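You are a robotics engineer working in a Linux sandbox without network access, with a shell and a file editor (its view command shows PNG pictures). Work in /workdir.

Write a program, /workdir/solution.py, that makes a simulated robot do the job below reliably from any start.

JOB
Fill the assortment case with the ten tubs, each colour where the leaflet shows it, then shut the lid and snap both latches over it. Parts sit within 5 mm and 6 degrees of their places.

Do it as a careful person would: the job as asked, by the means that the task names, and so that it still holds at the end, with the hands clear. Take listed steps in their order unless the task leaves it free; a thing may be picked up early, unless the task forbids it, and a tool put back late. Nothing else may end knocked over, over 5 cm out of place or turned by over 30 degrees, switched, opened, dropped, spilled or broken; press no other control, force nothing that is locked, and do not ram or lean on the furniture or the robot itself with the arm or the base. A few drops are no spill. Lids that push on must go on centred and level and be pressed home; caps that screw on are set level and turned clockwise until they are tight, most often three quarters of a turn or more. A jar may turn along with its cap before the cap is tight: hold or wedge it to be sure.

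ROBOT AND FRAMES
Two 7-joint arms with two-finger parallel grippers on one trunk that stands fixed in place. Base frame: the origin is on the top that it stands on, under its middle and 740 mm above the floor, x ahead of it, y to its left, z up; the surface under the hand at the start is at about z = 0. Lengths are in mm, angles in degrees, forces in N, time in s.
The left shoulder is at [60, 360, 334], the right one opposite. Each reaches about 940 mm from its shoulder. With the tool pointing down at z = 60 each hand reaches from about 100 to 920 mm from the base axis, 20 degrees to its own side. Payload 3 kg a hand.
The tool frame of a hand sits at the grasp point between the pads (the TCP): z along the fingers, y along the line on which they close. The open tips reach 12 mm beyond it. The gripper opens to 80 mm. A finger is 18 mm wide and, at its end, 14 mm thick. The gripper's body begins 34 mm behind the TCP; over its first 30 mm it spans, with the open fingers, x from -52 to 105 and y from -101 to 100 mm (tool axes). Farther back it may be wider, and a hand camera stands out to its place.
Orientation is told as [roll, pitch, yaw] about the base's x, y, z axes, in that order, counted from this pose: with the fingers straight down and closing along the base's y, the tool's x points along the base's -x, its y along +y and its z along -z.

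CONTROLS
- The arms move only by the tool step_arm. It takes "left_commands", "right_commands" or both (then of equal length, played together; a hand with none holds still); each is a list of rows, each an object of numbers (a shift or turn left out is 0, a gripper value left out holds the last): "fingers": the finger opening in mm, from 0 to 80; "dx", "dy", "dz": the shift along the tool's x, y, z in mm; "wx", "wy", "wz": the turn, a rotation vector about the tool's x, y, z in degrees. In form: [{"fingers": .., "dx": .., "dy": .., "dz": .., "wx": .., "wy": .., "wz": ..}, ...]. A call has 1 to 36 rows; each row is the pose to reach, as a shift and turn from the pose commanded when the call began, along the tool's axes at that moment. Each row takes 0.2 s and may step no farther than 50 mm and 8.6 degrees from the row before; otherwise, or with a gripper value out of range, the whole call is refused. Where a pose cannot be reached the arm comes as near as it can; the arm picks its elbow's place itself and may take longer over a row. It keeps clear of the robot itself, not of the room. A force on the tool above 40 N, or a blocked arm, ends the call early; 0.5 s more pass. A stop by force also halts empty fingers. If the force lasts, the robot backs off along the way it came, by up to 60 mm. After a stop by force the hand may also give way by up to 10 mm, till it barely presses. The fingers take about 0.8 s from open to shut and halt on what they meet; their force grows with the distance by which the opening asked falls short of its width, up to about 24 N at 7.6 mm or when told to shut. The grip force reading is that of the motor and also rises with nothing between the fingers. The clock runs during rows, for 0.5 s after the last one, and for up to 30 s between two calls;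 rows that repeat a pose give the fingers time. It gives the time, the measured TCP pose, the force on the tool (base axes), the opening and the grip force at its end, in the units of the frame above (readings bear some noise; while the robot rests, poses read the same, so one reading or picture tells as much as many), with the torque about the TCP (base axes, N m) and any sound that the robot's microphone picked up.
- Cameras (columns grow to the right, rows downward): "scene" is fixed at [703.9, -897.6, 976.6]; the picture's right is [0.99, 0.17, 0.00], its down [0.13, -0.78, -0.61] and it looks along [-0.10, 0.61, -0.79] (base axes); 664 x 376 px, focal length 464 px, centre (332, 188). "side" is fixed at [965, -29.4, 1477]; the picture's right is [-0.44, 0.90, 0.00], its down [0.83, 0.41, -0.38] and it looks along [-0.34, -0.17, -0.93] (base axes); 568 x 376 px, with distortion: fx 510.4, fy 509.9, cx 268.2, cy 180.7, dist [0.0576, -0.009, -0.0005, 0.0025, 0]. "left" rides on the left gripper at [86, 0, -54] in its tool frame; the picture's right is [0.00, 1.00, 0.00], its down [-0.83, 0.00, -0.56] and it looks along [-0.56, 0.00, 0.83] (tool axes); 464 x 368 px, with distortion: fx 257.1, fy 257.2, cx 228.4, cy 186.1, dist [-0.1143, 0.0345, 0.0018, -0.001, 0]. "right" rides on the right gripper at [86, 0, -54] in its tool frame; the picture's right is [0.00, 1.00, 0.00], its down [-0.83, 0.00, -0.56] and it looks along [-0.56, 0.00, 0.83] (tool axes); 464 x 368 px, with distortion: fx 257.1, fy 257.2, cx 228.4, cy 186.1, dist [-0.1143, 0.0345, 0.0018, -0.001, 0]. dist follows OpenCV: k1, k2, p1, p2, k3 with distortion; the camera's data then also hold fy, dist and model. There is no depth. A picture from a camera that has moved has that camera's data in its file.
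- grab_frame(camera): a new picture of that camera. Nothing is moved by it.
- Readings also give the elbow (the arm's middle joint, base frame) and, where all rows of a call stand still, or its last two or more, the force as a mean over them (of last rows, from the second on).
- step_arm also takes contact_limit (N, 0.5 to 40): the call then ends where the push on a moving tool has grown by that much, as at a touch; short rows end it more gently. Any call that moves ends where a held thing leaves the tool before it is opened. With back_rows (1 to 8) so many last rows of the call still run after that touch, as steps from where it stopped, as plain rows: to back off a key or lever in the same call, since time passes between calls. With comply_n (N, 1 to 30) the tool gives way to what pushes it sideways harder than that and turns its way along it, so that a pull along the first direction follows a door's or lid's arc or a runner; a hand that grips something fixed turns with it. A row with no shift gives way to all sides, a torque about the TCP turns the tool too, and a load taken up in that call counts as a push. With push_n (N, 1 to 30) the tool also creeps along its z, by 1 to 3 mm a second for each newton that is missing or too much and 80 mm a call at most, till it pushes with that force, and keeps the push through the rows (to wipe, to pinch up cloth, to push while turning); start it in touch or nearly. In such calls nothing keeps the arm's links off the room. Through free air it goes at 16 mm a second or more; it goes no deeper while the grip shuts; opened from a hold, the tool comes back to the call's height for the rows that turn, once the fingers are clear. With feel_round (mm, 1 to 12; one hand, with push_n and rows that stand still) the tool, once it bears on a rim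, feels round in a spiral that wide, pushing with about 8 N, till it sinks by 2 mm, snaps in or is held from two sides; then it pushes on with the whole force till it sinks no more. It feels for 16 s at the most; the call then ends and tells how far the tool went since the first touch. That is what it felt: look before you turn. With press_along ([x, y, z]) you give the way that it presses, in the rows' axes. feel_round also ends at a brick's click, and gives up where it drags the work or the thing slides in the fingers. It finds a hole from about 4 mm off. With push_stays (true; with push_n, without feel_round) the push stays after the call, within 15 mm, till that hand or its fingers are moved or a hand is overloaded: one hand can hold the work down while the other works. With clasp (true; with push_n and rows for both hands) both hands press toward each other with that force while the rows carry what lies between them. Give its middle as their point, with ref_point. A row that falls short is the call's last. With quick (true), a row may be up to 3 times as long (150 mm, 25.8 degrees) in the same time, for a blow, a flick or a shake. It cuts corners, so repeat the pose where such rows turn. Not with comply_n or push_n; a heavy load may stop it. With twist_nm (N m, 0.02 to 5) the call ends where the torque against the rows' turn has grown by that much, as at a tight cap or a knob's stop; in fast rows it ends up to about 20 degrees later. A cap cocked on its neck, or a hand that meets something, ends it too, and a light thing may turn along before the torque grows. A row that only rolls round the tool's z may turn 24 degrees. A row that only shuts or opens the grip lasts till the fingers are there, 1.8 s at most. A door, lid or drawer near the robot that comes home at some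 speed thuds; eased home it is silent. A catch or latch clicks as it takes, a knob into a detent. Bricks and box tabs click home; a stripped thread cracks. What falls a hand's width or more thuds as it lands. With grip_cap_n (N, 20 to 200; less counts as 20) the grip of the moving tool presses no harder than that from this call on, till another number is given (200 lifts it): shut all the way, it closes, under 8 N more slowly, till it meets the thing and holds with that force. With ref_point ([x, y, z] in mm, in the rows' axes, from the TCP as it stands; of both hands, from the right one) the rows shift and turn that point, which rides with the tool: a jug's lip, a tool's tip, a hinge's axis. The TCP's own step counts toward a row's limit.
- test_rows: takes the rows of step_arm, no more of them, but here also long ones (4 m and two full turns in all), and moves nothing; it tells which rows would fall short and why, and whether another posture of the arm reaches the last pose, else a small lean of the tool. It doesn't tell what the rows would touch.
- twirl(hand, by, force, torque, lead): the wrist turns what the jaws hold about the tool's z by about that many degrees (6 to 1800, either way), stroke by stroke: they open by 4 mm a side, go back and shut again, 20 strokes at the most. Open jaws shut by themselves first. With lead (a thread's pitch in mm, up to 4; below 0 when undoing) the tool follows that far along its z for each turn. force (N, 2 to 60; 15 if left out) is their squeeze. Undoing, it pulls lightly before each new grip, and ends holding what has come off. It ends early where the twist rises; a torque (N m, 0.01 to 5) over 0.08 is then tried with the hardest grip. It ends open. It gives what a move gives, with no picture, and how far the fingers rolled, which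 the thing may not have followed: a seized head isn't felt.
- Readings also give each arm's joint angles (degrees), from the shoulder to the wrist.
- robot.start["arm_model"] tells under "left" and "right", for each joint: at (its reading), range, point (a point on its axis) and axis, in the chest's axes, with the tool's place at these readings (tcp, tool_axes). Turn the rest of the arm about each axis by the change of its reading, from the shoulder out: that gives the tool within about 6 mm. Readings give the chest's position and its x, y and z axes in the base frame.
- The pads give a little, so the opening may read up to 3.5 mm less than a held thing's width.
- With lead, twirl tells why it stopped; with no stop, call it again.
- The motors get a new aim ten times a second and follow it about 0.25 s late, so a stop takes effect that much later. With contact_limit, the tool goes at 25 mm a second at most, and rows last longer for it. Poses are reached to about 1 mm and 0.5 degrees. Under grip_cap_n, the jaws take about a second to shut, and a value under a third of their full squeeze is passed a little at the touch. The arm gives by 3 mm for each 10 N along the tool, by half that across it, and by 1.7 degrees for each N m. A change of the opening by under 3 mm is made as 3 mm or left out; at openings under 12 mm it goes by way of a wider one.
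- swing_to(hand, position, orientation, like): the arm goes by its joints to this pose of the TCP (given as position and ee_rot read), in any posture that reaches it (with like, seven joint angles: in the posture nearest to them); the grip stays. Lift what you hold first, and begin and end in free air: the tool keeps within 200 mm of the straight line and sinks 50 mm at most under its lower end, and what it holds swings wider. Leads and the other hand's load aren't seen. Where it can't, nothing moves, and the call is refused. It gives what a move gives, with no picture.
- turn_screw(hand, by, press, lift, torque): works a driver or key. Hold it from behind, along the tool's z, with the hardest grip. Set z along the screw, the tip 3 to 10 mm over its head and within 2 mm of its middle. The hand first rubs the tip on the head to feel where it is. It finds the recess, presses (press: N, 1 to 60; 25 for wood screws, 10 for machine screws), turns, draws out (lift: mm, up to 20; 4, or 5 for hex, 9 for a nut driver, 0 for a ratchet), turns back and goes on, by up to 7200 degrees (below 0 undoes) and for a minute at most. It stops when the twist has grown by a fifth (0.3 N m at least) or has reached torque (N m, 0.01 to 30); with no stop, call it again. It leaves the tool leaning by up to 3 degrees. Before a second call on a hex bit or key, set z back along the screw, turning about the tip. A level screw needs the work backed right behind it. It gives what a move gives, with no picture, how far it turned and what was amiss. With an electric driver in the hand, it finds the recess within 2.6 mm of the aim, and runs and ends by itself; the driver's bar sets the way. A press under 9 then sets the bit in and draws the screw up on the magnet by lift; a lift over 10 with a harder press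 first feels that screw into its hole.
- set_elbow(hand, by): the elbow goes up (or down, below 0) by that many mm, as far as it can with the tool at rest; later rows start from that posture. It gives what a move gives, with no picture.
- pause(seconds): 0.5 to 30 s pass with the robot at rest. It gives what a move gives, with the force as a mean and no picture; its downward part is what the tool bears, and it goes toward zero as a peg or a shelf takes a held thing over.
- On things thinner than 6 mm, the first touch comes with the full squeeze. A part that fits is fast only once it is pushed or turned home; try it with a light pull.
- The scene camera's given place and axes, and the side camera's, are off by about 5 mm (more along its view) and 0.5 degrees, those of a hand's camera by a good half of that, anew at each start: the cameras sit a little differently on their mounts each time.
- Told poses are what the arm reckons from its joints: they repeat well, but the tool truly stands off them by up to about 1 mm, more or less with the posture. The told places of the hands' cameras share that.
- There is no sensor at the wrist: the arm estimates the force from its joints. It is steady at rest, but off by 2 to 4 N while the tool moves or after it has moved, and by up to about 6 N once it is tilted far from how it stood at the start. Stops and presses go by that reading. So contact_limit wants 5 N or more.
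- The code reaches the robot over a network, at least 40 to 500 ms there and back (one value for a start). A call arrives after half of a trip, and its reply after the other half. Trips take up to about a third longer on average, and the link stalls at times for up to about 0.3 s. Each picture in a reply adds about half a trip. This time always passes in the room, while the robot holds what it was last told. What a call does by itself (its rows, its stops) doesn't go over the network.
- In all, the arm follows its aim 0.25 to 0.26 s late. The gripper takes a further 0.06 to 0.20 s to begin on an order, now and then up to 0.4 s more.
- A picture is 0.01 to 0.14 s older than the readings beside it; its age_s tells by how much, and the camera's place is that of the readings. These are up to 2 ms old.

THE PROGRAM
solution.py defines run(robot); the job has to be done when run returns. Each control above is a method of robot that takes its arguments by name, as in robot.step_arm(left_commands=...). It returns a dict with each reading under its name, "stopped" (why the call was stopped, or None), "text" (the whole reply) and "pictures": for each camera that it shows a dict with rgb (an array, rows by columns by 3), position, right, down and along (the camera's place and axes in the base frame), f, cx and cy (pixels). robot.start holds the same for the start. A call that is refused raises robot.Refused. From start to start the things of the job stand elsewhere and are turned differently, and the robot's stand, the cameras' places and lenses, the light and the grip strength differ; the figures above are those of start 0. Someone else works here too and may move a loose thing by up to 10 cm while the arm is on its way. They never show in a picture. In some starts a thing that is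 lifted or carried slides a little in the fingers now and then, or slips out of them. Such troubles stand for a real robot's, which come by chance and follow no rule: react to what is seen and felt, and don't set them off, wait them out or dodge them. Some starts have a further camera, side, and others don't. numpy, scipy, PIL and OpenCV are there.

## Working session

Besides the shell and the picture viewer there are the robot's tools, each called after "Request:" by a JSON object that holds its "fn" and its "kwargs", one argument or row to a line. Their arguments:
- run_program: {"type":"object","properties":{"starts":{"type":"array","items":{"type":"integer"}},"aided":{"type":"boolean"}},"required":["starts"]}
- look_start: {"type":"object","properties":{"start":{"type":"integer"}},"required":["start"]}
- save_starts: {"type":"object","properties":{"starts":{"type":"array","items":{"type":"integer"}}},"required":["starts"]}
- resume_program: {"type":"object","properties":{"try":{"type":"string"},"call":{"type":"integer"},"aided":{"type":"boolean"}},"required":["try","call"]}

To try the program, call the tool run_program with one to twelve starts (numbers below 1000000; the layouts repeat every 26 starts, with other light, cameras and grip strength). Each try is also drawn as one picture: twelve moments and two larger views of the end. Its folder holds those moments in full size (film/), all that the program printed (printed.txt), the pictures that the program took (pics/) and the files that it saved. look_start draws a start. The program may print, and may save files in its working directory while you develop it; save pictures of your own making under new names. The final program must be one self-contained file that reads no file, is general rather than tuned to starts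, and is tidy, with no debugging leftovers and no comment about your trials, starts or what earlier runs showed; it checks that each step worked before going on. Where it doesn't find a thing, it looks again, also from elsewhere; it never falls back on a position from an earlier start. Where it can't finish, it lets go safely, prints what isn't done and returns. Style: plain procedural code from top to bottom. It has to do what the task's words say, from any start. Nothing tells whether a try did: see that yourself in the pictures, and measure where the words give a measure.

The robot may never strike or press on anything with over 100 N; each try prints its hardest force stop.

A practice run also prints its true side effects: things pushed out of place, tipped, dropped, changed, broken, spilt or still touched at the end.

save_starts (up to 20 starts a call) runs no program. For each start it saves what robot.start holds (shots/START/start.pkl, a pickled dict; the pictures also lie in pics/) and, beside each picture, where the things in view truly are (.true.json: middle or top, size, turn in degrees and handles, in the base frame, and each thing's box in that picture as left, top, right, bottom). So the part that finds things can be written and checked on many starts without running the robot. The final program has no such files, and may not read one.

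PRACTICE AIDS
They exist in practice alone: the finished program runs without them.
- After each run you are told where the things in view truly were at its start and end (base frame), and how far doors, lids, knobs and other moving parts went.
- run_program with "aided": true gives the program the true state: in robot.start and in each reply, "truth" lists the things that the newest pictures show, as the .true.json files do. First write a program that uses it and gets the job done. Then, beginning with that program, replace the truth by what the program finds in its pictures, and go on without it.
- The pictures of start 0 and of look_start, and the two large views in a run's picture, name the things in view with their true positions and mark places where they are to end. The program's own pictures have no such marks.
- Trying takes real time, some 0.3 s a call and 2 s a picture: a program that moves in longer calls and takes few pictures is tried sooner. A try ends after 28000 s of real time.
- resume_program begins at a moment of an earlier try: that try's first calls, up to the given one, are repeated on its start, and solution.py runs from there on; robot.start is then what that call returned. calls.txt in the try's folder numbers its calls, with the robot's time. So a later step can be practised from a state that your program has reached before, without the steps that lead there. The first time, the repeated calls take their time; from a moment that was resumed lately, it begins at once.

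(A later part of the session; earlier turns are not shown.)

```bash
cd /workdir; cat src/c_motion.py
```

```text
# ---------------------------------------------------------------- the arms

def other_hand(hand):
    return HANDS[1 - HANDS.index(hand)]


def note(reply):
    S["now"].update(reply)
    return reply


def tool(hand):
    pose = frame(S["now"][hand + "_position"])
    pose[:3, :3] = Rotation.from_euler("xyz", S["now"][hand + "_ee_rot"], degrees=True).as_matrix()
    return pose @ frame(turn=(0, 180, 0))


def joints(hand):
    return np.array(S["now"][hand + "_joint angles"])


def opening(hand):
    return S["now"][hand + "_width"]


def force(hand):
    return np.array(S["now"][hand + "_ft_force"])


def arm(hand, angles):
    """The tool's pose at these joint angles, and a point on each joint's axis with its direction."""
    model = S["robot"].start["arm_model"][hand]
    pose, points, axes = S["chest"], [], []
    for at, point, axis, angle in zip(model["at"], np.array(model["point"]), np.array(model["axis"]), angles):
        points.append(apply(pose, point))
        axes.append(pose[:3, :3] @ axis)
        turn = frame(turn=axis * (angle - at))
        turn[:3, 3] = point - turn[:3, :3] @ point
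        pose = pose @ turn
    end = frame(model["tcp"])
    end[:3, :3] = np.transpose(model["tool_axes"])
    return pose @ end, np.array(points), np.array(axes)


def hand_solids(pose, width):
    return apply(pose, HAND + finger_solids(width))


def arm_solids(hand, angles):
    points = arm(hand, angles)[1]
    elbow, wrist = points[3], points[5]
    return LINK + (wrist + np.linspace(0, 1, 6)[:, None] * (elbow - wrist))[:, None]


def solve(hand, angles, goal, margin, free=np.ones(7)):
    """The posture that the arm comes to on its way to a pose, or None where it would near a limit or fall short."""
    low, high = np.transpose(S["robot"].start["arm_model"][hand]["range"])
    low = np.maximum(low, [-360, -360, -360, 32, -360, 2, -360])  # clear of a stretched elbow and a straight wrist
    for _ in range(12):
        pose, points, axes = arm(hand, angles)
        error = np.r_[(goal[:3, 3] - pose[:3, 3]) / 300, cv2.Rodrigues(goal[:3, :3] @ pose[:3, :3].T)[0][:, 0]]
        rates = np.vstack([np.cross(axes, pose[:3, 3] - points).T / 300, axes.T]) * free
        step = np.degrees(rates.T @ np.linalg.solve(rates @ rates.T + 3e-4 * np.eye(6), error))
        angles = angles + step * min(1, 30 / (abs(step).max() + 1e-6))
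        if abs(error).max() < 0.02:
            return angles if (angles > low + margin).all() and (angles < high - margin).all() else None
    return None


def follow(hand, angles, poses):
    """The postures by which the arm would follow these poses, beginning with its first, or None."""
    chain = [angles]
    for pose in poses:
        chain.append(solve(hand, chain[-1], pose, 4))
        if chain[-1] is None:
            return None
    return chain


def postures(hand, goal):
    """The postures in which the arm reaches a pose with room to spare: with the elbow up, then swung to either side."""
    wrist, side = goal[:2, 3] - 200 * goal[:2, 2] - S["shoulder"][hand][:2], 1 if hand == "right" else -1
    outward = np.degrees(np.arctan2(wrist[1], wrist[0]))
    roll = wrap(side * (outward - lean_and_yaw(goal)[1]) + 45) - 45
    for lift, swing in ((30, 0), (38, 60), (38, -60), (58, 70), (58, -70)) if np.linalg.norm(wrist) < 840 else ():
        guess = np.array([side * outward - 0.9 * swing, lift, swing, 130, -swing, 50, roll])
        angles = solve(hand, guess, goal, 12, np.arange(7) != (1 if swing else 2))
        if angles is not None and angles[5] > (30 if swing else 18):
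            yield angles


def posture(hand, goal):
    return next(postures(hand, goal), None)


def glide(start, goal, step=45, degrees=8, long_way=False):
    """Poses in even steps from start to goal; long_way turns the wrist the other way round."""
    (lean, yaw), (last_lean, last_yaw) = lean_and_yaw(start), lean_and_yaw(goal)
    turn = wrap(last_yaw - yaw)
    turn -= 360 * np.sign(turn) * long_way
    shift = goal[:3, 3] - start[:3, 3]
    count = int(max(np.linalg.norm(shift) / step, np.hypot(np.linalg.norm(last_lean - lean), 1.05 * turn) / degrees)) + 1
    return [frame(start[:3, 3] + shift * part, lean + (last_lean - lean) * part) @ tool_pose((0, 0, 0), yaw + turn * part)
            for part in np.arange(1, count + 1) / count]


def rows_for(hand, poses):
    back = inverse(tool(hand))
    return [dict(zip(("dx", "dy", "dz", "wx", "wy", "wz"), map(float, [*(back @ pose)[:3, 3], *turn_of(back @ pose)])))
            for pose in poses]


def play(hand, poses, widths=None, **options):
    """Moves a hand through poses. True if nothing stopped it."""
    for first in range(0, len(poses), 36):
        rows = rows_for(hand, poses[first:first + 36])
        if widths is not None:
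            for row, width in zip(rows, np.broadcast_to(widths, len(poses))[first:]):
                row["fingers"] = float(width)
        reply = note(S["robot"].step_arm(**{hand + "_commands": rows}, **options))
        S["heard"] += str(reply.get("heard", ""))
        if reply["stopped"]:
            return False
    return True


def move(hand, goal, step=25):
    return play(hand, glide(tool(hand), goal, step))


def feel(hand, goal, limit=8):
    """Moves slowly toward a pose and stops at a touch. Gives the distance that was left."""
    play(hand, glide(tool(hand), goal, 4, 2), contact_limit=limit)
    return apart(tool(hand), goal)[0]


def set_fingers(hand, width):
    note(S["robot"].step_arm(**{hand + "_commands": [dict(fingers=float(width))] * 2}))


def route(hand, goal, width=0, onward=()):
    """The legs of the lowest clear way to a pose (up, across, down) after which the arm can follow onward, or None."""
    here, other = tool(hand), other_hand(hand)
    around = [TABLE_TOP, *things(), *hand_solids(tool(other), opening(other)), *arm_solids(other, joints(other))]
    body = HAND + finger_solids(opening(hand)) + finger_solids(width or opening(hand))
    if S["held"] and hand == S["hand"]:
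        body.append(held_solid(np.eye(4)))

    def room(start, end):
        return gap([apply(pose, body) for pose in [start] + glide(start, end, 20, 5)], around)

    for height in (0, 150, 190, 230, 270, 320, 380):
        start, end = raised(here, height), raised(goal, height)
        if any(room(low, high) < min(room(low, low) - 1.5, 10) for low, high in ((here, start), (goal, end))):
            continue
        for long_way in (False, True):
            across = glide(start, end, long_way=long_way)
            if min(room(first, second) for first, second in zip([start] + across, across)) < 16:
                continue
            legs = [glide(here, start, 30), across, glide(end, goal, 30)]
            chain = follow(hand, joints(hand), [*itertools.chain(*legs), *onward])
            if chain and gap([arm_solids(hand, angles) for angles in chain[1:]], around) > 0:
                return legs
    return None


def go_along(hand, legs, width=None):
    return all(apart(tool(hand), leg[-1])[0] < 1.5 and len(leg) == 1 or play(hand, leg, width) for leg in legs)


def swing_over(hand, goal, onward):
    """Brings the arm high over a pose by its joints, in a posture from which it can go down to it and onward."""
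    high, back = raised(goal, 320), [goal, *onward][::-1]
    for angles in postures(hand, back[0]):
        chain = follow(hand, angles, back + glide(goal, high, 30))
        if not chain:
            continue
        near = tool_pose(high[:3, 3], lean_and_yaw(tool(hand))[1])
        if not go_along(hand, route(hand, near) or [glide(tool(hand), raised(tool(hand), 350), 30)]) or tool(hand)[2, 3] < 300:
            return
        turn = Rotation.from_matrix((high @ frame(turn=(0, 180, 0)))[:3, :3]).as_euler("xyz", degrees=True)
        try:
            note(S["robot"].swing_to(hand=hand, position=high[:3, 3].tolist(), orientation=turn.tolist(), like=chain[-1].tolist()))
            return
        except S["robot"].Refused:
            continue


def travel(hand, goal, width=None, onward=()):
    """Takes a hand to a pose through free air. True if it got there."""
    legs = route(hand, goal, width, onward)
    if legs is None:
        swing_over(hand, goal, onward)
        legs = route(hand, goal, width, onward)
    return legs is not None and go_along(hand, legs, width) and apart(tool(hand), goal)[0] < 10


def park(hand):
    goal = tool_pose((430, 630, 350), 0) if hand == "left" else tool_pose((430, -700, 350), 0)
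    return apart(tool(hand), goal)[0] < 10 or travel(hand, goal)


def take_turn(hand):
    park(other_hand(hand))
    S["hand"] = hand
```

```bash
cd /workdir; cat src/d_vision.py src/e_find.py
```

```text
# ---------------------------------------------------------------- pictures

LINEAR = ((np.arange(256) / 255) ** 2.2).astype(np.float32)
WOOD = np.array([1.6, 1.0, 0.5], np.float32)


def told_pose(raw):
    pose = frame(raw["position"])
    pose[:3, :3] = np.transpose([raw["right"], raw["down"], raw["along"]])
    return pose


def prepare(raw, hand, width):
    """A picture in linear light, balanced on the table's wood, with the fingers masked out."""
    light = LINEAR[raw["rgb"]]
    red, green, blue = light[::3, ::3].reshape(-1, 3).T
    woody = (red > 1.15 * green) & (red < 2.1 * green) & (blue < 0.8 * green) & (blue > 0.3 * green)
    if woody.mean() > 0.08 or hand not in S["wood"]:
        wood = light[::3, ::3].reshape(-1, 3)[woody]
        S["wood"][hand] = np.median(wood[wood[:, 1] > 0.8 * np.median(wood[:, 1])], 0) if len(wood) else WOOD / 3
    told = told_pose(raw)
    pic = dict(hand=hand, told=told, tool=told @ inverse(S["mount"][hand]), light=light * (WOOD / S["wood"][hand]), maps={},
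               focal=np.array([raw["f"], raw.get("fy", raw["f"])]), centre=np.array([raw["cx"], raw["cy"]]),
               dist=raw.get("dist", np.zeros(5)), clear=np.pad(np.ones(np.subtract(light.shape[:2], 6), np.float32), 3))
    pic["clear"] = blanked(pic["clear"], pic, apply(pic["tool"], finger_solids(width)), grow=7)
    return pic


def snap(hand):
    return prepare(S["robot"].grab_frame(camera=hand)["pictures"][hand], hand, opening(hand))


def camera(pic):
    return pic["told"] @ S["eye"][pic["hand"]]


def project(pic, points):
    local = apply(inverse(camera(pic)), points)
    x, y = np.moveaxis(local[..., :2] / np.maximum(local[..., 2:], 1), -1, 0)
    k1, k2, p1, p2, k3 = pic["dist"]
    r2 = np.minimum(x * x + y * y, 2)
    gain = 1 + r2 * (k1 + r2 * (k2 + r2 * k3))
    bent = [x * gain + 2 * p1 * x * y + p2 * (r2 + 2 * x * x), y * gain + 2 * p2 * x * y + p1 * (r2 + 2 * y * y)]
    return np.clip(np.stack(bent, -1) * pic["focal"] + pic["centre"], -3000, 3000)


def sample(image, pixels):
    flat = np.resize(pixels.astype(np.float32).reshape(-1, 2), (pixels.size // 2048 + 1, 1024, 2))
    values = cv2.remap(image, flat, None, cv2.INTER_LINEAR)
    return values.reshape(-1, *image.shape[2:])[:pixels.size // 2].reshape(pixels.shape[:-1] + image.shape[2:])


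def blanked(image, pic, solids, grow=2):
    """A copy of an image with the outlines of solids blanked."""
    image = image.copy()
    for solid in solids:
        first, second = solid[EDGES[:, 0]], solid[EDGES[:, 1]]
        points = (first + np.linspace(0, 1, 7)[:, None, None] * (second - first)).reshape(-1, 3)
        points = points[apply(inverse(camera(pic)), points)[:, 2] > 15]
        if len(points):
            hull = cv2.convexHull(np.round(project(pic, points)).astype(np.int32))
            cv2.fillConvexPoly(image, hull, 0)
            cv2.polylines(image, [hull], True, 0, 2 * grow + 1)
    return image


def masked(pic, solids):
    """The picture without the parts that these solids hide."""
    return dict(pic, clear=blanked(pic["clear"], pic, solids, grow=3))


def likeness(pic, colour):
    """For each pixel, from 0 to 1, how much it looks like a colour of tub, like wood, or like anything but wood."""
    if colour not in pic["maps"]:
        red, green, blue = cv2.split(cv2.GaussianBlur(pic["light"], (0, 0), 0.6) + 0.004)
        most, least = np.maximum(np.maximum(red, green), blue), np.minimum(np.minimum(red, green), blue)
        strength = 1 - least / most
        hue = (green - blue) / np.maximum(red - blue, 1e-3)
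        warm = ramp(red / most, 0.85, 1)
        if colour == "red":
            like = warm * ramp(strength, 0.4, 0.6) * ramp(hue, 0.16, 0.09) * ramp(hue, -0.3, -0.15)
        elif colour == "orange":
            like = warm * ramp(strength - 0.6 * np.clip(hue - 0.2, 0, 1), 0.74, 0.84) * ramp(hue, 0.08, 0.13) * ramp(hue, 0.35, 0.27)
        elif colour == "yellow":
            like = warm * ramp(strength + 0.6 * np.clip(hue - 0.48, 0, 0.2), 0.79, 0.89) * ramp(hue, 0.27, 0.35)
        elif colour == "green":
            like = ramp(green / np.maximum(red, blue), 1.2, 1.7)
        elif colour == "blue":
            like = ramp(blue / np.maximum(red, green), 1.3, 1.8)
        elif colour == "white":
            brightest = cv2.dilate(cv2.medianBlur(least, 5), np.ones((19, 19)))
            like = ramp(strength, 0.6, 0.4) * ramp(least, 0.25, 0.55) * ramp(least / brightest, 0.4, 0.75)
        elif colour == "wood":
            like = warm * ramp(strength, 0.42, 0.58) * ramp(strength, 0.92, 0.85) * ramp(hue, 0.15, 0.25) * ramp(hue, 0.75, 0.62)
        else:
            like = 1 - likeness(pic, "wood")
        pic["maps"][colour] = like.astype(np.float32)
    return pic["maps"][colour]


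def facing(shape, poses, pic, colour):
    """Which faces show their colour to the camera. White shows only on faces that look up into the light."""
    eyes = np.einsum("nji,nj->ni", poses[:, :3, :3], camera(pic)[:3, 3] - poses[:, :3, 3])
    shown = eyes @ shape["normals"].T > shape["levels"]
    if colour == "white":
        shown &= poses[:, 2, :3] @ shape["normals"].T > 0.6
    return np.c_[shown, np.zeros(len(poses))]


def contrast(shape, poses, pic, colour, image, width):
    """For many poses: how far the colour lies just inside the outline and not outside, and how much outline shows."""
    first, second, left, right = shape["edges"].T
    shown = facing(shape, poses, pic, colour)
    corners = project(pic, shape["corners"] @ poses[:, :3, :3].transpose(0, 2, 1) + poses[:, None, :3, 3])
    along = corners[:, second] - corners[:, first]
    length = np.linalg.norm(along, axis=-1) + 1e-6
    side = shown[:, left] - shown[:, right]
    inward = (along[..., ::-1] * [1, -1] * (width * side / length)[..., None])[:, :, None]
    pixels = corners[:, first, None] + along[:, :, None] * np.linspace(0.12, 0.88, 5)[:, None]
    weight = sample(pic["clear"], pixels) * (length * abs(side))[..., None] / 5
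    step = sample(image, pixels + inward) - sample(image, pixels - 1.4 * inward)
    return (step * weight).sum((1, 2)), weight.sum((1, 2)), (length * abs(side)).sum(1)


def pixels_per_mm(pic, place):
    return pic["focal"][0] / max(apply(inverse(camera(pic)), place)[2], 50)


def fitness(shape, poses, pic, colour, image, width):
    """For many poses: the length of outline that the picture bears out, less a share of all that should show."""
    scale = pixels_per_mm(pic, poses[0, :3, 3])
    total, seen, _ = contrast(shape, poses, pic, colour, image, max(width * scale, 1.7))
    return (total - 0.25 * seen) / scale


def quality(shape, pose, pics, colour, share=0.5):
    """The outline's contrast, up to 1, in the best two pictures that show that share of it; nan if none does."""
    found = []
    for pic in pics:
        width = max(2 * pixels_per_mm(pic, pose[:3, 3]), 1.7)
        total, seen, whole = contrast(shape, pose[None], pic, colour, likeness(pic, colour), width)
        if seen[0] > share * whole[0]:
            found.append(total[0] / seen[0])
    return np.mean(sorted(found)[-2:]) if found else np.nan


def climb(shape, poses, pics, colour, images, blurs, shake, keep):
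    """Shakes many poses about, keeps what fits the pictures better, and drops the worst from round to round."""
    rng = np.random.default_rng(len(poses))
    for blur, count in zip(blurs, keep):
        soft = [cv2.GaussianBlur(image, (0, 0), 0.5 * blur * pixels_per_mm(pic, poses[0, :3, 3]))
                for pic, image in zip(pics, images)]
        tries = int(np.clip(300 / len(poses), 1, 60))
        for _ in range(1 if tries == 1 else 3):
            noise = rng.normal(size=(len(poses), tries, 6)) * shake * blur * rng.uniform(0.1, 1, (len(poses), tries, 1))
            noise[:, 0] = 0
            noise, trial = noise.reshape(-1, 6), np.repeat(poses, tries, 0)
            trial[:, :3, :3] = Rotation.from_rotvec(noise[:, 3:], degrees=True).as_matrix() @ trial[:, :3, :3]
            trial[:, :3, 3] += noise[:, :3]
            score = sum(fitness(shape, trial, pic, colour, image, blur) for pic, image in zip(pics, soft))
            best = score.reshape(-1, tries).argmax(1) + np.arange(len(poses)) * tries
            poses, score = trial[best], score[best]
        poses = poses[np.argsort(-score)[:count]]
    return poses


def edge_marks(shape, pose, pic, colour, reach):
    """Points on a solid's outline, how a shift of each moves it outward in the picture, and how far off the edge is."""
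    shown = facing(shape, pose[None], pic, colour)[0]
    corners = apply(pose, shape["corners"])
    points, ways = [np.zeros((0, 3))], [np.zeros((0, 3))]
    for first, second, left, right in shape["edges"]:
        if shown[left] != shown[right]:
            along = corners[second] - corners[first]
            length = np.linalg.norm(along)
            points.append(corners[first] + np.linspace(3, length - 3, int(length / 2.5))[:, None] * along / length)
            ways.append(np.tile(along * (shown[left] - shown[right]), (len(points[-1]), 1)))
    points, ways = np.vstack(points), np.vstack(ways)
    pixels = project(pic, points)
    slope = np.stack([project(pic, points + 0.1 * axis) - pixels for axis in np.eye(3)], -1) / 0.1
    outward = np.einsum("nij,nj->ni", slope, ways)[:, ::-1] * [-1, 1]
    outward /= np.linalg.norm(outward, axis=1, keepdims=True) + 1e-9
    steps = np.arange(-reach - 3, reach + 3.1, 0.5)
    lines = pixels[:, None] + outward[:, None] * steps[:, None]
    change = np.linalg.norm(gaussian_filter1d(sample(pic["light"], lines), 1.6, axis=1, order=1), axis=-1)
    like = sample(likeness(pic, colour), lines)
    drop = np.clip(np.roll(like, 5, 1) - np.roll(like, -5, 1), 0, 1)
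    peak = (change >= np.roll(change, 1, 1)) & (change > np.roll(change, -1, 1)) & (abs(steps) <= reach)
    merit = peak * np.sqrt(change) * drop * (1 - 0.5 * (steps / reach) ** 2) * sample(pic["clear"], lines)
    rows, at = np.arange(len(points)), np.clip(merit.argmax(1), 1, len(steps) - 2)
    before, top, after = (change[rows, at + k] for k in (-1, 0, 1))
    offset = steps[at] + 0.25 * (before - after) / np.minimum(before - 2 * top + after, -1e-9)
    weight = np.where(merit[rows, at] > 0, ramp(drop[rows, at], 0.15, 0.6), 0)
    good = weight > 0
    return points[good], np.einsum("ni,nij->nj", outward, slope)[good], offset[good], weight[good]


def motion_rows(points, pull, pose):
    """How edge points move in the picture with a shift (mm) and a turn (degrees) of a pose about its own axes."""
    return np.c_[pull @ pose[:3, :3], np.radians(np.cross(points - pose[:3, 3], pull) @ pose[:3, :3])]


def refine(things, reaches, calibrate=None):
    """Lays the outlines of things on the pictures' edges. Gives each one's pose and its doubt in its own axes.

    A thing is (outline, colour, pose, how far it may move, pictures).
    With calibrate, the mounting of that hand's camera is solved for as well.
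    """
    poses = [thing[2] for thing in things]
    spread = np.concatenate([thing[3] for thing in things] + [[2.5] * 3 + [0.25] * 3 if calibrate else [1e-4] * 6])
    stiffness, moved = np.diag(1 / spread ** 2), np.zeros(len(spread))
    for reach in reaches:
        rows, offsets, weights = [], [], []
        for n, (shape, colour, _, _, pics) in enumerate(things):
            for pic in pics:
                points, pull, offset, weight = edge_marks(shape, poses[n], pic, colour, reach)
                rows.append(np.zeros((len(points), len(spread))))
                rows[-1][:, 6 * n:6 * n + 6] = motion_rows(points, pull, poses[n])
                rows[-1][:, -6:] = -motion_rows(points, pull, camera(pic))
                offsets.append(offset)
                weights.append(weight)
        rows, offsets, weights = np.vstack(rows), np.concatenate(offsets), np.concatenate(weights)
        step = np.zeros(len(spread))
        for softness in np.geomspace(reach, reach / 4, 5):
            trust = weights / (1 + ((offsets - rows @ step) / softness) ** 2)
            normal = rows.T @ (rows * trust[:, None]) + stiffness
            step = np.linalg.solve(normal, rows.T @ (trust * offsets) - stiffness @ moved)
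        moved += step
        poses = [pose @ frame(part[:3], part[3:]) for pose, part in zip(poses, step.reshape(-1, 6))]
        if calibrate:
            S["eye"][calibrate] = S["eye"][calibrate] @ frame(step[-6:-3], step[-3:])
    return list(zip(poses, np.sqrt(np.diag(np.linalg.inv(normal))).reshape(-1, 6)))


# ---------------------------------------------------------------- finding things in pictures

TABLE = ((200, 800), (-850, 450))
FLAT = (20, 20, 0.01, 0.01, 0.01, 10)
LOOSE = (5, 5, 5, 8, 8, 8)
SLIDE = np.array([1, 1, 0, 0, 0, 0.6])
TUMBLE = np.array([1, 1, 0.7, 1.3, 1.3, 2])


def grid_over(area, step, height):
    x, y = np.meshgrid(np.arange(*area[0], step), np.arange(*area[1], step))
    return np.stack([x, y, np.full(x.shape, height)], -1).astype(float)


def area_round(pose, radius):
    return [(value - radius, value + radius) for value in pose[:2, 3]]


def mean_over_views(pics, images, points, doubt=0.0):
    """The mean of the images at these points, over the pictures that show them."""
    total, count = 0, doubt + 1e-6
    for pic, image in zip(pics, images):
        pixels = project(pic, points)
        seen = sample(pic["clear"], pixels)
        total, count = total + seen * sample(image, pixels), count + seen
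    return total / count


def showing(pics, place, most=4):
    """The nearest pictures that show a place."""
    around = place + np.c_[CORNERS * 15, np.zeros(4)]
    pics = [pic for pic in pics if sample(pic["clear"], project(pic, around)).mean() > 0.7]
    return sorted(pics, key=lambda pic: np.linalg.norm(camera(pic)[:3, 3] - place))[:most]


def flat_seeds(places, yaws):
    seeds = np.tile([frame(turn=(0, 0, yaw)) for yaw in yaws], (len(places), 1, 1))
    seeds[:, :3, 3] = np.repeat(places, len(yaws), 0)
    return seeds


def find_case(pics, area):
    """The open case's pose, or None. The yellow latches tell its front from its back."""
    images = [likeness(pic, "solid") for pic in pics]
    places = grid_over(area, 14, 0).reshape(-1, 3)
    places = places[mean_over_views(pics, [cv2.blur(image, (41, 41)) for image in images], places + 25 * UP, 0.2) > 0.6]
    if not len(places):
        return None
    best, found = 0.45, None
    for rough in climb(CASE, flat_seeds(places, range(0, 180, 12)), pics, "solid", images, (12, 10, 6), SLIDE, (40, 15, 6)):
        for turned in (rough, rough @ frame(turn=(0, 0, 180))):
            pose = climb(CASE_FRONT, turned[None], pics, "solid", images, (8, 4, 2), SLIDE, (1, 1, 1))[0]
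            latches = apply(pose, [(x + dx, -78, 42) for x in LATCH_X for dx in (-10, 0, 10)])
            yellow = mean_over_views(pics, [likeness(pic, "yellow") for pic in pics], latches).mean()
            merit = quality(CASE_FRONT, pose, pics, "solid") * (0.5 + yellow)
            if merit > best:
                best, found = merit, pose
    return found


def case_thing(pose, pics, hidden_by=()):
    """The case as refine takes it, in pictures without what hides its edges."""
    parts = [latch_solid(x, angle) for x, angle in S["latches"].items()] + list(lid_solids(S["lid"])[not S["lid"]:])
    hidden_by = [*hidden_by, *apply(pose, parts), *(tub_solid(tub) for tub in S["tubs"])]
    return CASE_FRONT if S["lid"] else SHUT_CASE, "solid", pose, FLAT, [masked(pic, hidden_by) for pic in pics]


def match_tub(colour, pics, images, place):
    """Tries a tub upright, on each side and upside down near a place. Gives the best fit's quality and pose."""
    shape, fits = TUB[colour], []
    for n, rest in enumerate(RESTS):
        seeds = flat_seeds([place], range(0, 360, 15 if n in (1, 2) else 30)) @ rest
        pose = climb(shape, seeds, pics, colour, images, (6, 4, 3, 2), TUMBLE, (8, 4, 3, 1))[0]
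        pose = refine([(shape, colour, pose, LOOSE, pics)], (3, 2, 2))[0][0]
        score = sum(fitness(shape, pose[None], pic, colour, image, 2)[0] for pic, image in zip(pics, images))
        lowest = np.sort(apply(pose, shape["solid"])[:, 2])
        if -8 < lowest[0] < 65:
            unsteady = ramp(lowest[2] - lowest[0], 5, 15) + (pose[2, 2] < -0.5)
            fits.append((score * (1 - 0.05 * unsteady), quality(shape, pose, pics, colour), pose))
            if n == 0 and fits[0][1] > 0.8 and pose[2, 2] > 0.8:
                break
    return max(fits, key=lambda fit: fit[0])[1:] if fits else (0, None)


def colour_images(colour, pics, leave_out=None):
    """Where the pictures show a colour that nothing known accounts for."""
    known = [tub_solid(tub) for tub in S["tubs"] if tub["colour"] == colour and tub is not leave_out]
    known += [apply(seat_pose(slot), TUB[colour]["solid"]) for slot in S["slots"] if slot["filled"] and slot["colour"] == colour]
    if colour == "yellow":
        known += case_solids()[-2:]
    if S["leaflet"] is not None:
        known.append(apply(S["leaflet"], LEAFLET["corners"]))
    return [blanked(likeness(pic, colour), pic, known, grow=1) for pic in pics]


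def find_tub(colour, pics, area):
    """The pose of the best-fitting tub of that colour in an area that isn't known yet, or None."""
    places = grid_over(area, 4, 48 if colour == "white" else 32).reshape(-1, 3)
    blobs = []
    for pic, image in zip(pics, colour_images(colour, pics)):
        rims = cv2.findContours((image > 0.5).astype(np.uint8), cv2.RETR_EXTERNAL, cv2.CHAIN_APPROX_SIMPLE)[0]
        cv2.drawContours(image, rims, -1, 1, -1)
        scale = pic["focal"][0] / camera(pic)[2, 3]
        blobs.append(cv2.GaussianBlur(image, (0, 0), 16 * scale) - cv2.GaussianBlur(image, (0, 0), 45 * scale))
    votes = mean_over_views(pics, blobs, places, 0.3)
    best, found = 0.5, None
    for _ in range(6):
        if votes.max() < 0.12 or best > 0.75:
            break
        place = places[votes.argmax()] * [1, 1, 0] + 28 * UP
        votes[np.linalg.norm((places - place)[:, :2], axis=1) < 35] = 0
        views = showing(pics, place)
        if views:
            merit, pose = match_tub(colour, views, colour_images(colour, views), place)
            if merit > best:
                best, found = merit, pose
    return found


def missing_colours():
    """A colour for each empty pocket for which no tub is known."""
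    wanted = [slot["colour"] for slot in S["slots"] if not slot["filled"]]
    for tub in S["tubs"] + [S["held"]] * bool(S["held"]):
        if tub["colour"] in wanted:
            wanted.remove(tub["colour"])
    return wanted


def find_missing(pics, area, close=False):
    for colour in missing_colours():
        pose = find_tub(colour, pics, area)
        if pose is not None:
            S["tubs"].append(dict(colour=colour, pose=pose, sure=close or pose[2, 2] > 0.95))


def unhidden(pic, place, solids):
    """The picture without those of these solids that stand between the camera and a place."""
    far = 0.85 * apply(inverse(camera(pic)), place)
    sight = apply(camera(pic), np.vstack([rectangle((-1, 1), (-1, 1), 0), rectangle((-20, 20), (-20, 20), 0) + far]))
    return masked(pic, [solid for solid in solids if gap(sight, solid) < 0])


def refit(shape, colour, pose, spread, pics, reaches):
    """One thing's pose laid on the pictures, and how well they bear it out."""
    pose = refine([(shape, colour, pose, spread, pics)], reaches)[0][0]
    return pose, quality(shape, pose, pics, colour)


def find_leaflet(pics):
    """The leaflet's pose and its plan: each tub's colour and place in the case. None if it can't be read."""
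    images = [likeness(pic, "solid") for pic in pics]
    seeds = flat_seeds(grid_over(((150, 550), (-450, 450)), 30, 0).reshape(-1, 3), range(30, 151, 6))
    for rough in climb(LEAFLET, seeds, pics, "solid", images, (18, 14, 8, 4), SLIDE * [1, 1, 1, 1, 1, 0.4], (60, 20, 8, 4)):
        pose = refine([(LEAFLET, "solid", rough, FLAT, pics)], (6, 3, 2))[0][0]
        for pic in pics:
            slots = read_plan(pic, pose)
            if slots:
                return pose, slots
    return None


def read_plan(pic, leaflet):
    """Reads the twelve cells of the leaflet's view from above. None unless they make two cells of each colour."""
    hues = dict(red=0, orange=22, yellow=47, green=135, blue=218)
    patch = np.c_[np.array(list(itertools.product((-4, 0, 4), (-6, 0, 6)))), np.zeros(9)]
    cells = np.array([(column - 2.5, row) for row in (0.5, -0.5) for column in range(6)])
    places = np.c_[PLAN_MIDDLE + np.vstack([cells, [(-4, 0), (4, 0)]]) * PLAN_CELL, np.zeros(14)]
    pixels = project(pic, apply(leaflet @ SHEET, places[:, None] + patch))
    if sample(pic["clear"], pixels).min() < 1:
        return None
    seen = np.median(sample(pic["light"], pixels), 1)
    seen = cv2.cvtColor((seen[None, :12] / (seen[12:].mean(0) + 1e-6)).clip(0) ** (1 / 2.2), cv2.COLOR_RGB2HSV)[0]
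    names = np.array(["white" if strength < 0.25 else min(hues, key=lambda name: abs(wrap(hue - hues[name])))
                      for hue, strength, _ in seen])
    slots = []
    for colour in COLOURS:
        places = cells[names == colour] * POCKET
        if len(places) != 2 or colour in BIG and np.linalg.norm(places[0] - places[1]) > POCKET[0] + 1:
            return None
        slots += [dict(colour=colour, place=place, filled=False) for place in ([places.mean(0)] if colour in BIG else places)]
    return slots


def find_spots(pics):
    """Places on the table or a board to set a tub down at, each with a measure of how uneven it looks."""
    pics = [masked(pic, [*case_solids(), *(tub_solid(tub) for tub in S["tubs"])]) for pic in pics]
    places = grid_over(TABLE, 10, 5)
    seen = np.any([sample(pic["clear"], project(pic, places)) > 0.99 for pic in pics], 0)
    near = gaussian_filter(seen * 1.0, 2)
    wood, shade = (gaussian_filter(seen * mean_over_views(pics, images, places), 2) / (near + 1e-6)
                   for images in ([likeness(pic, "wood") for pic in pics], [np.log(pic["light"][..., 0] + 0.05) for pic in pics]))
    sound = minimum_filter(wood * (near > 0.02), 9) > 0.8
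    uneven = maximum_filter(shade, 5) - minimum_filter(shade, 5)
    return [(rough, place * [1, 1, 0]) for rough, place, good in
            zip(uneven[::3, ::3].ravel(), places[::3, ::3].reshape(-1, 3), sound[::3, ::3].ravel()) if good]
```

```bash
cd /workdir; cat src/f_plan.py src/g_look.py
```

```text
# ---------------------------------------------------------------- planning; a cost of inf means that it can't be done

HOVER = 100
PITCHES = (0, 10, -10, 20, -20, 30, -30, 38, -38, 46, -46, 52, -52)
DEPTH_COSTS = {5: 0, 10: 2, -1: 4}
TIPS = block((-9, 9), (-14, 14), (-5, 12))


def reach(hand, place):
    return np.linalg.norm(place[:2] - S["shoulder"][hand][:2])


def nearer_hand(place):
    return min(HANDS, key=lambda hand: reach(hand, place))


def reach_cost(hand, pose):
    angles = posture(hand, pose)
    if angles is None or gap(arm_solids(hand, angles), things()) < 5:
        return np.inf
    return 0.1 * max(reach(hand, pose[:3, 3]) - 700, 0) + 0.1 * max(abs(angles[6] + 45) - 110, 0) + 5 * (angles[2] != 0)


def grips(tub):
    """Ways to hold a tub, the plainest first: cost, the tool's pose in the tub's frame, and the width between the pads."""
    half, up, found = TUB[tub["colour"]]["solid"].max(0), tub["pose"][2, :3], []
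    for face, across, flip in itertools.product(range(3), range(3), (1, -1)):
        if face == across or abs(up[face]) < 0.5 or half[across] > 30:
            continue
        square, y, z = np.eye(4), flip * np.eye(3)[across], -np.sign(up[face]) * np.eye(3)[face]
        square[:3, :3] = np.transpose([np.cross(y, z), y, z])
        for pitch, depth, offset in itertools.product(PITCHES, DEPTH_COSTS, (0, 10, -10)):
            grip = square @ frame((offset, 0, depth - half[face]), (0, pitch, 0))
            pose = tub["pose"] @ grip
            lean = np.degrees(np.arccos(np.clip(-pose[2, 2], -1, 1)))
            misses = sum(abs(pose - missed)[:3, :3].max() < 0.3 and abs(pose - missed).max() < 20 for missed in S["missed"])
            if lean < 54:
                cost = 0.1 * abs(pitch) + 0.1 * lean + 0.4 * abs(offset) + DEPTH_COSTS[depth] + 10 * misses
                found.append((cost, grip, 2 * half[across]))
    return sorted(found, key=lambda entry: entry[0])


def way_in(tub, grip, width):
    """The best straight way to a grip and back: cost, the shift out to where the hand hovers, the fingers' opening."""
    pose, body, others = tub["pose"] @ grip, tub_solid(tub), things(tub)
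    best = np.inf, None, None
    if gap(apply(pose, finger_solids(width)), others) < 0:
        return best
    for cost, way in enumerate((-pose[:3, 2], UP)):
        shifts = [way * part * HOVER for part in (0, 0.15, 0.35, 0.65, 1)] + [way * HOVER + UP * rise for rise in (40, 90)]
        for spare in (16, 9):
            hand = hand_solids(pose, width + spare)
            room = gap([hand + shift for shift in shifts], [TABLE_TOP, body, *others])
            total = 2 * cost + 2.5 * max(7.5 - room, 0)
            if room > 2 and total < best[0] and gap([body + shift for shift in shifts], others) > min(gap(body, others), 4) - 2:
                best = total, way * HOVER, width + spare
        if best[0] < 2:
            break
    return best


def best_release(hand, colour, grip, width, slot):
    """Where to let a tub go so that it drops into its pocket: cost and the tool's pose.

    The tub may lean toward the latches, about its front edge, to keep the hand clear of the lid.
    """
    around, best = things(), (np.inf, None)
    for flip, (roll, shift, rises) in itertools.product((0, 180), ((0, 0, range(2, 27, 2)), (5, 1.8, range(10, 25, 2)),
                                                                  (28, 2.3, range(4, 11, 2)))):
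        found = np.inf, None
        for rise in reversed(rises):
            edge = frame((slot["place"][0], slot["place"][1] - 24.3 + shift, FLOOR + rise), (roll, 0, 0))
            pose = S["case"] @ edge @ frame((0, 24.3, 22), (0, 0, flip))
            room = gap([hand_solids(shifted(pose @ grip, UP * height), width + 16) for height in (0, 20, 50)], around)
            if room < 1.5 or gap(apply(pose, TUB[colour]["solid"]), around) < -0.6:
                break
            cost = 0.2 * rise + 0.7 * roll + 3 * max(3.5 - room, 0)
            if cost < found[0]:
                found = cost, pose @ grip
        if found[0] < best[0]:
            turning = 0.05 * apart(tool(hand), found[1])[1] * bool(S["held"])
            best = min(best, (found[0] + turning + reach_cost(hand, found[1]), found[1]), key=lambda entry: entry[0])
    return best


def turns_left(colour, pose):
    """How many quarter turns stand a tub up from the side on which it would come to rest."""
    axis = abs(pose[2, :3]).argmax()
    if axis == 2:
        return 0 if pose[2, 2] > 0 else 2
    return 2 if axis == 1 and colour in BIG else 1


def best_pitch(colour, grip):
    """How to lean the tool to set a tub down most nearly upright: cost, pitch, and the tool's height as the tub touches."""
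    found = [(np.inf, 0, 0)]
    for pitch in range(-52, 53, 4):
        hand = tool_pose((0, 0, 0), 0, pitch)
        pose = hand @ inverse(grip)
        tilt = np.degrees(np.arccos(min(abs(pose[2, :3]).max(), 1)))
        if tilt < 24:
            height = -apply(pose, TUB[colour]["solid"])[:, 2].min()
            if hand_solids(hand, 70)[..., 2].min() + height > 14:
                found.append((60 * turns_left(colour, pose) + 0.5 * tilt + 0.1 * abs(pitch), pitch, height))
    return min(found)


def best_spot(hand, colour, grip):
    """The tool's pose as a tub touches the table at an even, open place from which it can go on to the case, or None."""
    cost, pitch, height = best_pitch(colour, grip)
    around, takers = things(), (hand, nearer_hand(S["case"][:3, 3]))
    rated = []
    for rough, place in S["spots"] if cost < np.inf else ():
        room = gap(block((-35, 35), (-35, 35), (0, 200)) + place, around, 70)
        stretch = max(abs(reach(taker, place) - 560) for taker in takers)
        if room > 10 and stretch < 220:
            rated.append((100 * rough - 0.6 * room + 0.3 * max(stretch - 100, 0) + 0.03 * apart(tool(hand), frame(place))[0], place))
    for _, place in sorted(rated, key=lambda entry: entry[0])[:12]:
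        outward = np.degrees(np.arctan2(*(place - S["shoulder"][hand])[1::-1]))
        for yaw in sorted(outward + np.arange(0, 360, 45), key=lambda yaw: abs(wrap(yaw - lean_and_yaw(tool(hand))[1]))):
            pose = tool_pose(place + UP * height, yaw, pitch)
            if gap([hand_solids(shifted(pose, UP * rise), 80) for rise in (0, 60, 120)], around) > 10 and reach_cost(hand, pose) < 12:
                return pose
    return None


def plan_move(tub, slot):
    """The best way to take a tub to its pocket, or without a slot to a better place on the table. None if there is none."""
    best = dict(cost=np.inf)
    for cost, grip, width in grips(tub):
        if cost >= best["cost"]:
            break
        if not slot:
            cost += best_pitch(tub["colour"], grip)[0]
        if cost >= best["cost"] or slot and grip[2, 3] < 11.5:
            continue
        tight, back, spread = way_in(tub, grip, width)
        for hand in HANDS if cost + tight < best["cost"] else ():
            pose = tub["pose"] @ grip
            total = cost + tight + 2 * (hand != S["hand"]) + reach_cost(hand, pose)
            if slot and total < best["cost"]:
                total += best_release(hand, tub["colour"], grip, width, slot)[0]
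            if total < best["cost"] and posture(hand, shifted(pose, back)) is not None:
                best = dict(cost=total, tub=tub, slot=slot, hand=hand, grip=grip, width=width, back=back, spread=spread)
    return best if best["cost"] < np.inf else None


def open_pairs():
    """The empty pockets that may be filled now, each with its tub. A big tub at the back needs the pockets before it empty."""
    empty, pairs = [slot for slot in S["slots"] if not slot["filled"]], []
    for colour in COLOURS:
        slots, tubs = ([entry for entry in entries if entry["colour"] == colour] for entries in (empty, S["tubs"]))
        pairs += min((list(zip(order, tubs)) for order in itertools.permutations(slots)), key=lambda chosen: sum(
            apart(seat_pose(slot), tub["pose"])[0] ** 2 for slot, tub in chosen))
    first = [slot["place"][0] for slot in empty if slot["colour"] in BIG and slot["place"][1] > 0]
    return [(slot, tub) for slot, tub in pairs if slot["place"][1] > 0 or all(abs(slot["place"][0] - x) > 55 for x in first)]


def lid_arc(flip, first_roll):
    """Poses and openings by which the fingers, astride the lid's tab, tip the lid over and let it down gently."""
    poses, widths = [], []
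    for angle in np.interp(np.arange(36), (0, 5, 11, 17, 23, 28, 35), (LID_OPEN, 80, 40, 15, 6, 2, -2)):
        width = np.interp(angle, (10, 60), (40, 22))
        tab = apply(frame(HINGE, (-angle, 0, 0)), (0, -LID_REACH, 0))
        offset = 0, np.interp(angle, (85, LID_OPEN), (width / 2, 0)), np.interp(angle, (0, 70), (2, -2))
        roll = np.interp(angle, (0, 70, LID_OPEN), (30, max(10, first_roll), first_roll))
        poses.append(S["case"] @ frame(tab, (roll, 0, 0)) @ tool_pose(offset, flip))
        widths.append(width)
    return poses, widths


def plan_lid():
    """The hand that shuts the lid, with its poses and openings, or None."""
    best, found = np.inf, None
    for hand, flip, first_roll in itertools.product(HANDS, (0, 180), (-10, 5, 20)):
        poses, widths = lid_arc(flip, first_roll)
        cost = 0.3 * (first_roll + 10) + max(reach_cost(hand, pose) for pose in poses[::7])
        if cost < best and gap([apply(pose, HAND) for pose in poses[:8]], things()) > 8:
            best, found = cost, (hand, poses, widths)
    return found


def tip_pose(turn, x, y, z, toward):
    """The tool in the case's frame with its shut tips at x, reaching as far as y (toward is 1 or -1) and down to z."""
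    tips = apply(turn, TIPS)
    return S["case"] @ shifted(turn, (x - tips[4:, 0].mean(), y - toward * (toward * tips[:, 1]).max(), z - tips[:, 2].min()))


def latch_arc(turn, x):
    """Poses by which a fingertip raises a latch by its free end until it rests before the snap."""
    angles = np.radians(np.linspace(LATCH_OPEN, 8, 10))
    ends = np.c_[LATCH_Y - 1.5 - LATCH_REACH * np.sin(angles), LATCH_Z + LATCH_REACH * np.cos(angles)]
    return [tip_pose(turn, x, y, z - 8, 1) for y, z in [ends[0] - (8, 0), *ends]]


def plan_latch(x):
    """Unlike ways to snap a latch, the best first: the hand and poses that push it, and the other's pose behind the case."""
    around, outward, options = things(), S["case"][:3, 1], {}
    for hand, pushes in itertools.product(HANDS, (True, False)):
        options[hand, pushes] = []
        for yaw, sway, lean in itertools.product((0, 30, -30, 60, -60, 180), (0, 18, -18), (0,) if pushes else (15, 28)):
            turn = frame(turn=(-lean, 0, 0)) @ frame(turn=(0, sway, 0)) @ tool_pose((0, 0, 0), yaw + (90 if pushes else -90))
            poses = latch_arc(turn, x) if pushes else [tip_pose(turn, x, 61, 38, -1)]
            last = shifted(poses[-1], outward * 12 * pushes)
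            cost = 0.15 * min(abs(yaw), 70) + 0.4 * abs(sway) + 0.1 * lean + reach_cost(hand, last)
            clear = gap(hand_solids(shifted(poses[0], outward * 4 * (not pushes)), 0), around) > 4
            if cost < np.inf and clear and posture(hand, poses[0]) is not None:
                options[hand, pushes].append((cost, poses, [*hand_solids(last, 0), *arm_solids(hand, posture(hand, last))]))
    plans = []
    for hand in HANDS:
        for pusher, backer in itertools.product(options[hand, True], options[other_hand(hand), False]):
            room = gap(pusher[2], backer[2], 50)
            if room > 3:
                plans.append((pusher[0] + backer[0] - 0.3 * room, hand, pusher[1], backer[1][0]))
    unlike = []
    for _, hand, arc, backing in sorted(plans, key=lambda plan: plan[0]):
        if all(hand != other[0] or apart(arc[0], other[1][0])[1] + apart(backing, other[2])[1] > 70 for other in unlike):
            unlike.append((hand, arc, backing))
    return unlike


# ---------------------------------------------------------------- looking about

SWEEPS = ((530, 0), (620, 25), (430, -25))


def view_pose(place, distance, yaw, pitch):
    """The tool's pose in which the hand's camera looks at a place from that far."""
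    pose = tool_pose(place, yaw, pitch)
    return shifted(pose, -pose[:3, :3] @ (CAMERA_AT + CAMERA_ALONG * distance))


def views_round(hand, place, distance, pitch=10):
    return [view_pose(place, distance, yaw if hand == "right" else -yaw, pitch) for yaw in (0, 90, 180, -60, 45)]


def look_from(hand, poses, most=9):
    """Pictures from the first so many of these poses that the hand can get to."""
    take_turn(hand)
    pics = []
    for pose in poses:
        if len(pics) < most and reach_cost(hand, pose) < np.inf and gap(hand_solids(pose, 80), things()) > 20:
            if travel(hand, pose, None if S["held"] else 80):
                pics.append(snap(hand))
            elif S["held"] and not holding(hand):
                break
    return pics


def sweep(x, yaw):
    """Pictures of the whole table."""
    return [pic for hand, ys in zip(HANDS, ((-620, -450, -280, -110), (210, 40, -130)))
            for pic in look_from(hand, [tool_pose((x, y, 350), yaw, 20) for y in ys])]


def read_leaflet():
    for hand, x, y, yaw in (("left", 480, 60, -170), ("left", 520, 170, -160), ("left", 470, -50, -185), ("right", 520, -60, 165)):
        pics = look_from(hand, [tool_pose((x, y, 350), yaw, -5)])
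        found = pics and find_leaflet(pics)
        if found:
            S["leaflet"], S["slots"] = found
            return True
    return False


def calibrate(hand, pics):
    """Works out how a hand's camera sits on its mount from the case and the upright tubs, seen from several sides."""
    pics = [pic for pic in pics if pic["hand"] == hand]
    lidless = [masked(pic, apply(S["case"], lid_solids(S["lid"]))) for pic in pics]
    tubs = [(TUB[tub["colour"]], tub["colour"], tub["pose"], LOOSE, lidless) for tub in S["tubs"] if tub["pose"][2, 2] > 0.8]
    shape, colour, pose, spread, clear = case_thing(S["case"], pics)
    pose = refine([(shape, colour, pose, np.add(spread, (0, 0, 0.8, 0, 0, 0)), clear), *tubs], (7, 4, 3, 2, 2), hand)[0][0]
    S["case"] = shifted(pose, -pose[2, 3] * UP)


def survey():
    """Finds the case, the leaflet's plan, the tubs and free places. True if the case and the plan were found."""
    pics = []
    for x, yaw in SWEEPS:
        if S["case"] is None:
            pics += sweep(x, yaw)
            S["case"] = find_case(pics, TABLE)
    if S["case"] is None or not read_leaflet():
        return False
    find_missing(pics, TABLE)
    for hand in reversed(HANDS):
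        pics += look_from(hand, views_round(hand, apply(S["case"], 30 * UP), 350), 3)
        calibrate(hand, pics)
    S["tubs"] = []
    find_missing(pics, TABLE)
    S["spots"] = find_spots(pics)
    return True


def search_near(place):
    """Looks for missing tubs round a place."""
    place, hand = np.array([*place[:2], 25]), nearer_hand(place)
    pics = look_from(hand, views_round(hand, place, 310, 5), 3)
    if pics:
        find_missing(pics, area_round(frame(place), 170), close=True)


def search():
    """Looks for missing tubs behind, before and in the case, then all over the table."""
    for place in ((-70, 110, 0), (70, 110, 0), (0, -60, 0)):
        if missing_colours():
            search_near(apply(S["case"], place))
    for x, yaw in SWEEPS:
        if missing_colours():
            find_missing(sweep(x, yaw), TABLE)


def locate_case(hand, yaw):
    """Looks down on the case and brings its pose up to date, also if it was moved. Gives the last picture, or None."""
    pics = []
    for _ in range(3):
        yaws = sorted(heading(S["case"]) + np.array([90, -90]), key=lambda other: abs(wrap(other - yaw)))
        above = [view_pose(apply(S["case"], (0, -20, 330)), 0, other, 20) for other in yaws]
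        pics = look_from(hand, above + views_round(hand, apply(S["case"], 30 * UP), 350), 1)
        if not pics:
            return None
        load = [held_solid(pics[0]["tool"])] if S["held"] else []
        shape, colour, pose, spread, clear = case_thing(S["case"], pics, load)
        pose, doubt = refine([(shape, colour, pose, spread, clear)], (6, 3, 2, 2))[0]
        if quality(shape, pose, clear, colour, 0.3) > 0.55 and doubt[:2].max() < 0.6:
            S["case"] = pose
            return pics[0]
        pics += look_from(hand, views_round(hand, apply(S["case"], 30 * UP), 420), 2)
        pics = [masked(pic, [held_solid(pic["tool"])] if S["held"] else []) for pic in pics]
        pose = find_case(pics, area_round(S["case"], 160))
        if pose is not None:
            S["case"] = refine([case_thing(pose, pics)], (6, 3, 2))[0][0]
    return None


def seated(slot, pics):
    """Whether the pictures show the right tub level in a pocket, and the pose that fits it best."""
    colour, seat = slot["colour"], seat_pose(slot)
    pose, merit = refit(TUB[colour]["top"], colour, seat, (3, 3, 3, 3, 3, 3), pics, (7, 4, 2, 2))
    distance, angle = apart(seat @ frame(22 * UP), pose @ frame(22 * UP))
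    return merit > 0.5 and distance < 3.5 and angle < 4.5, pose
```

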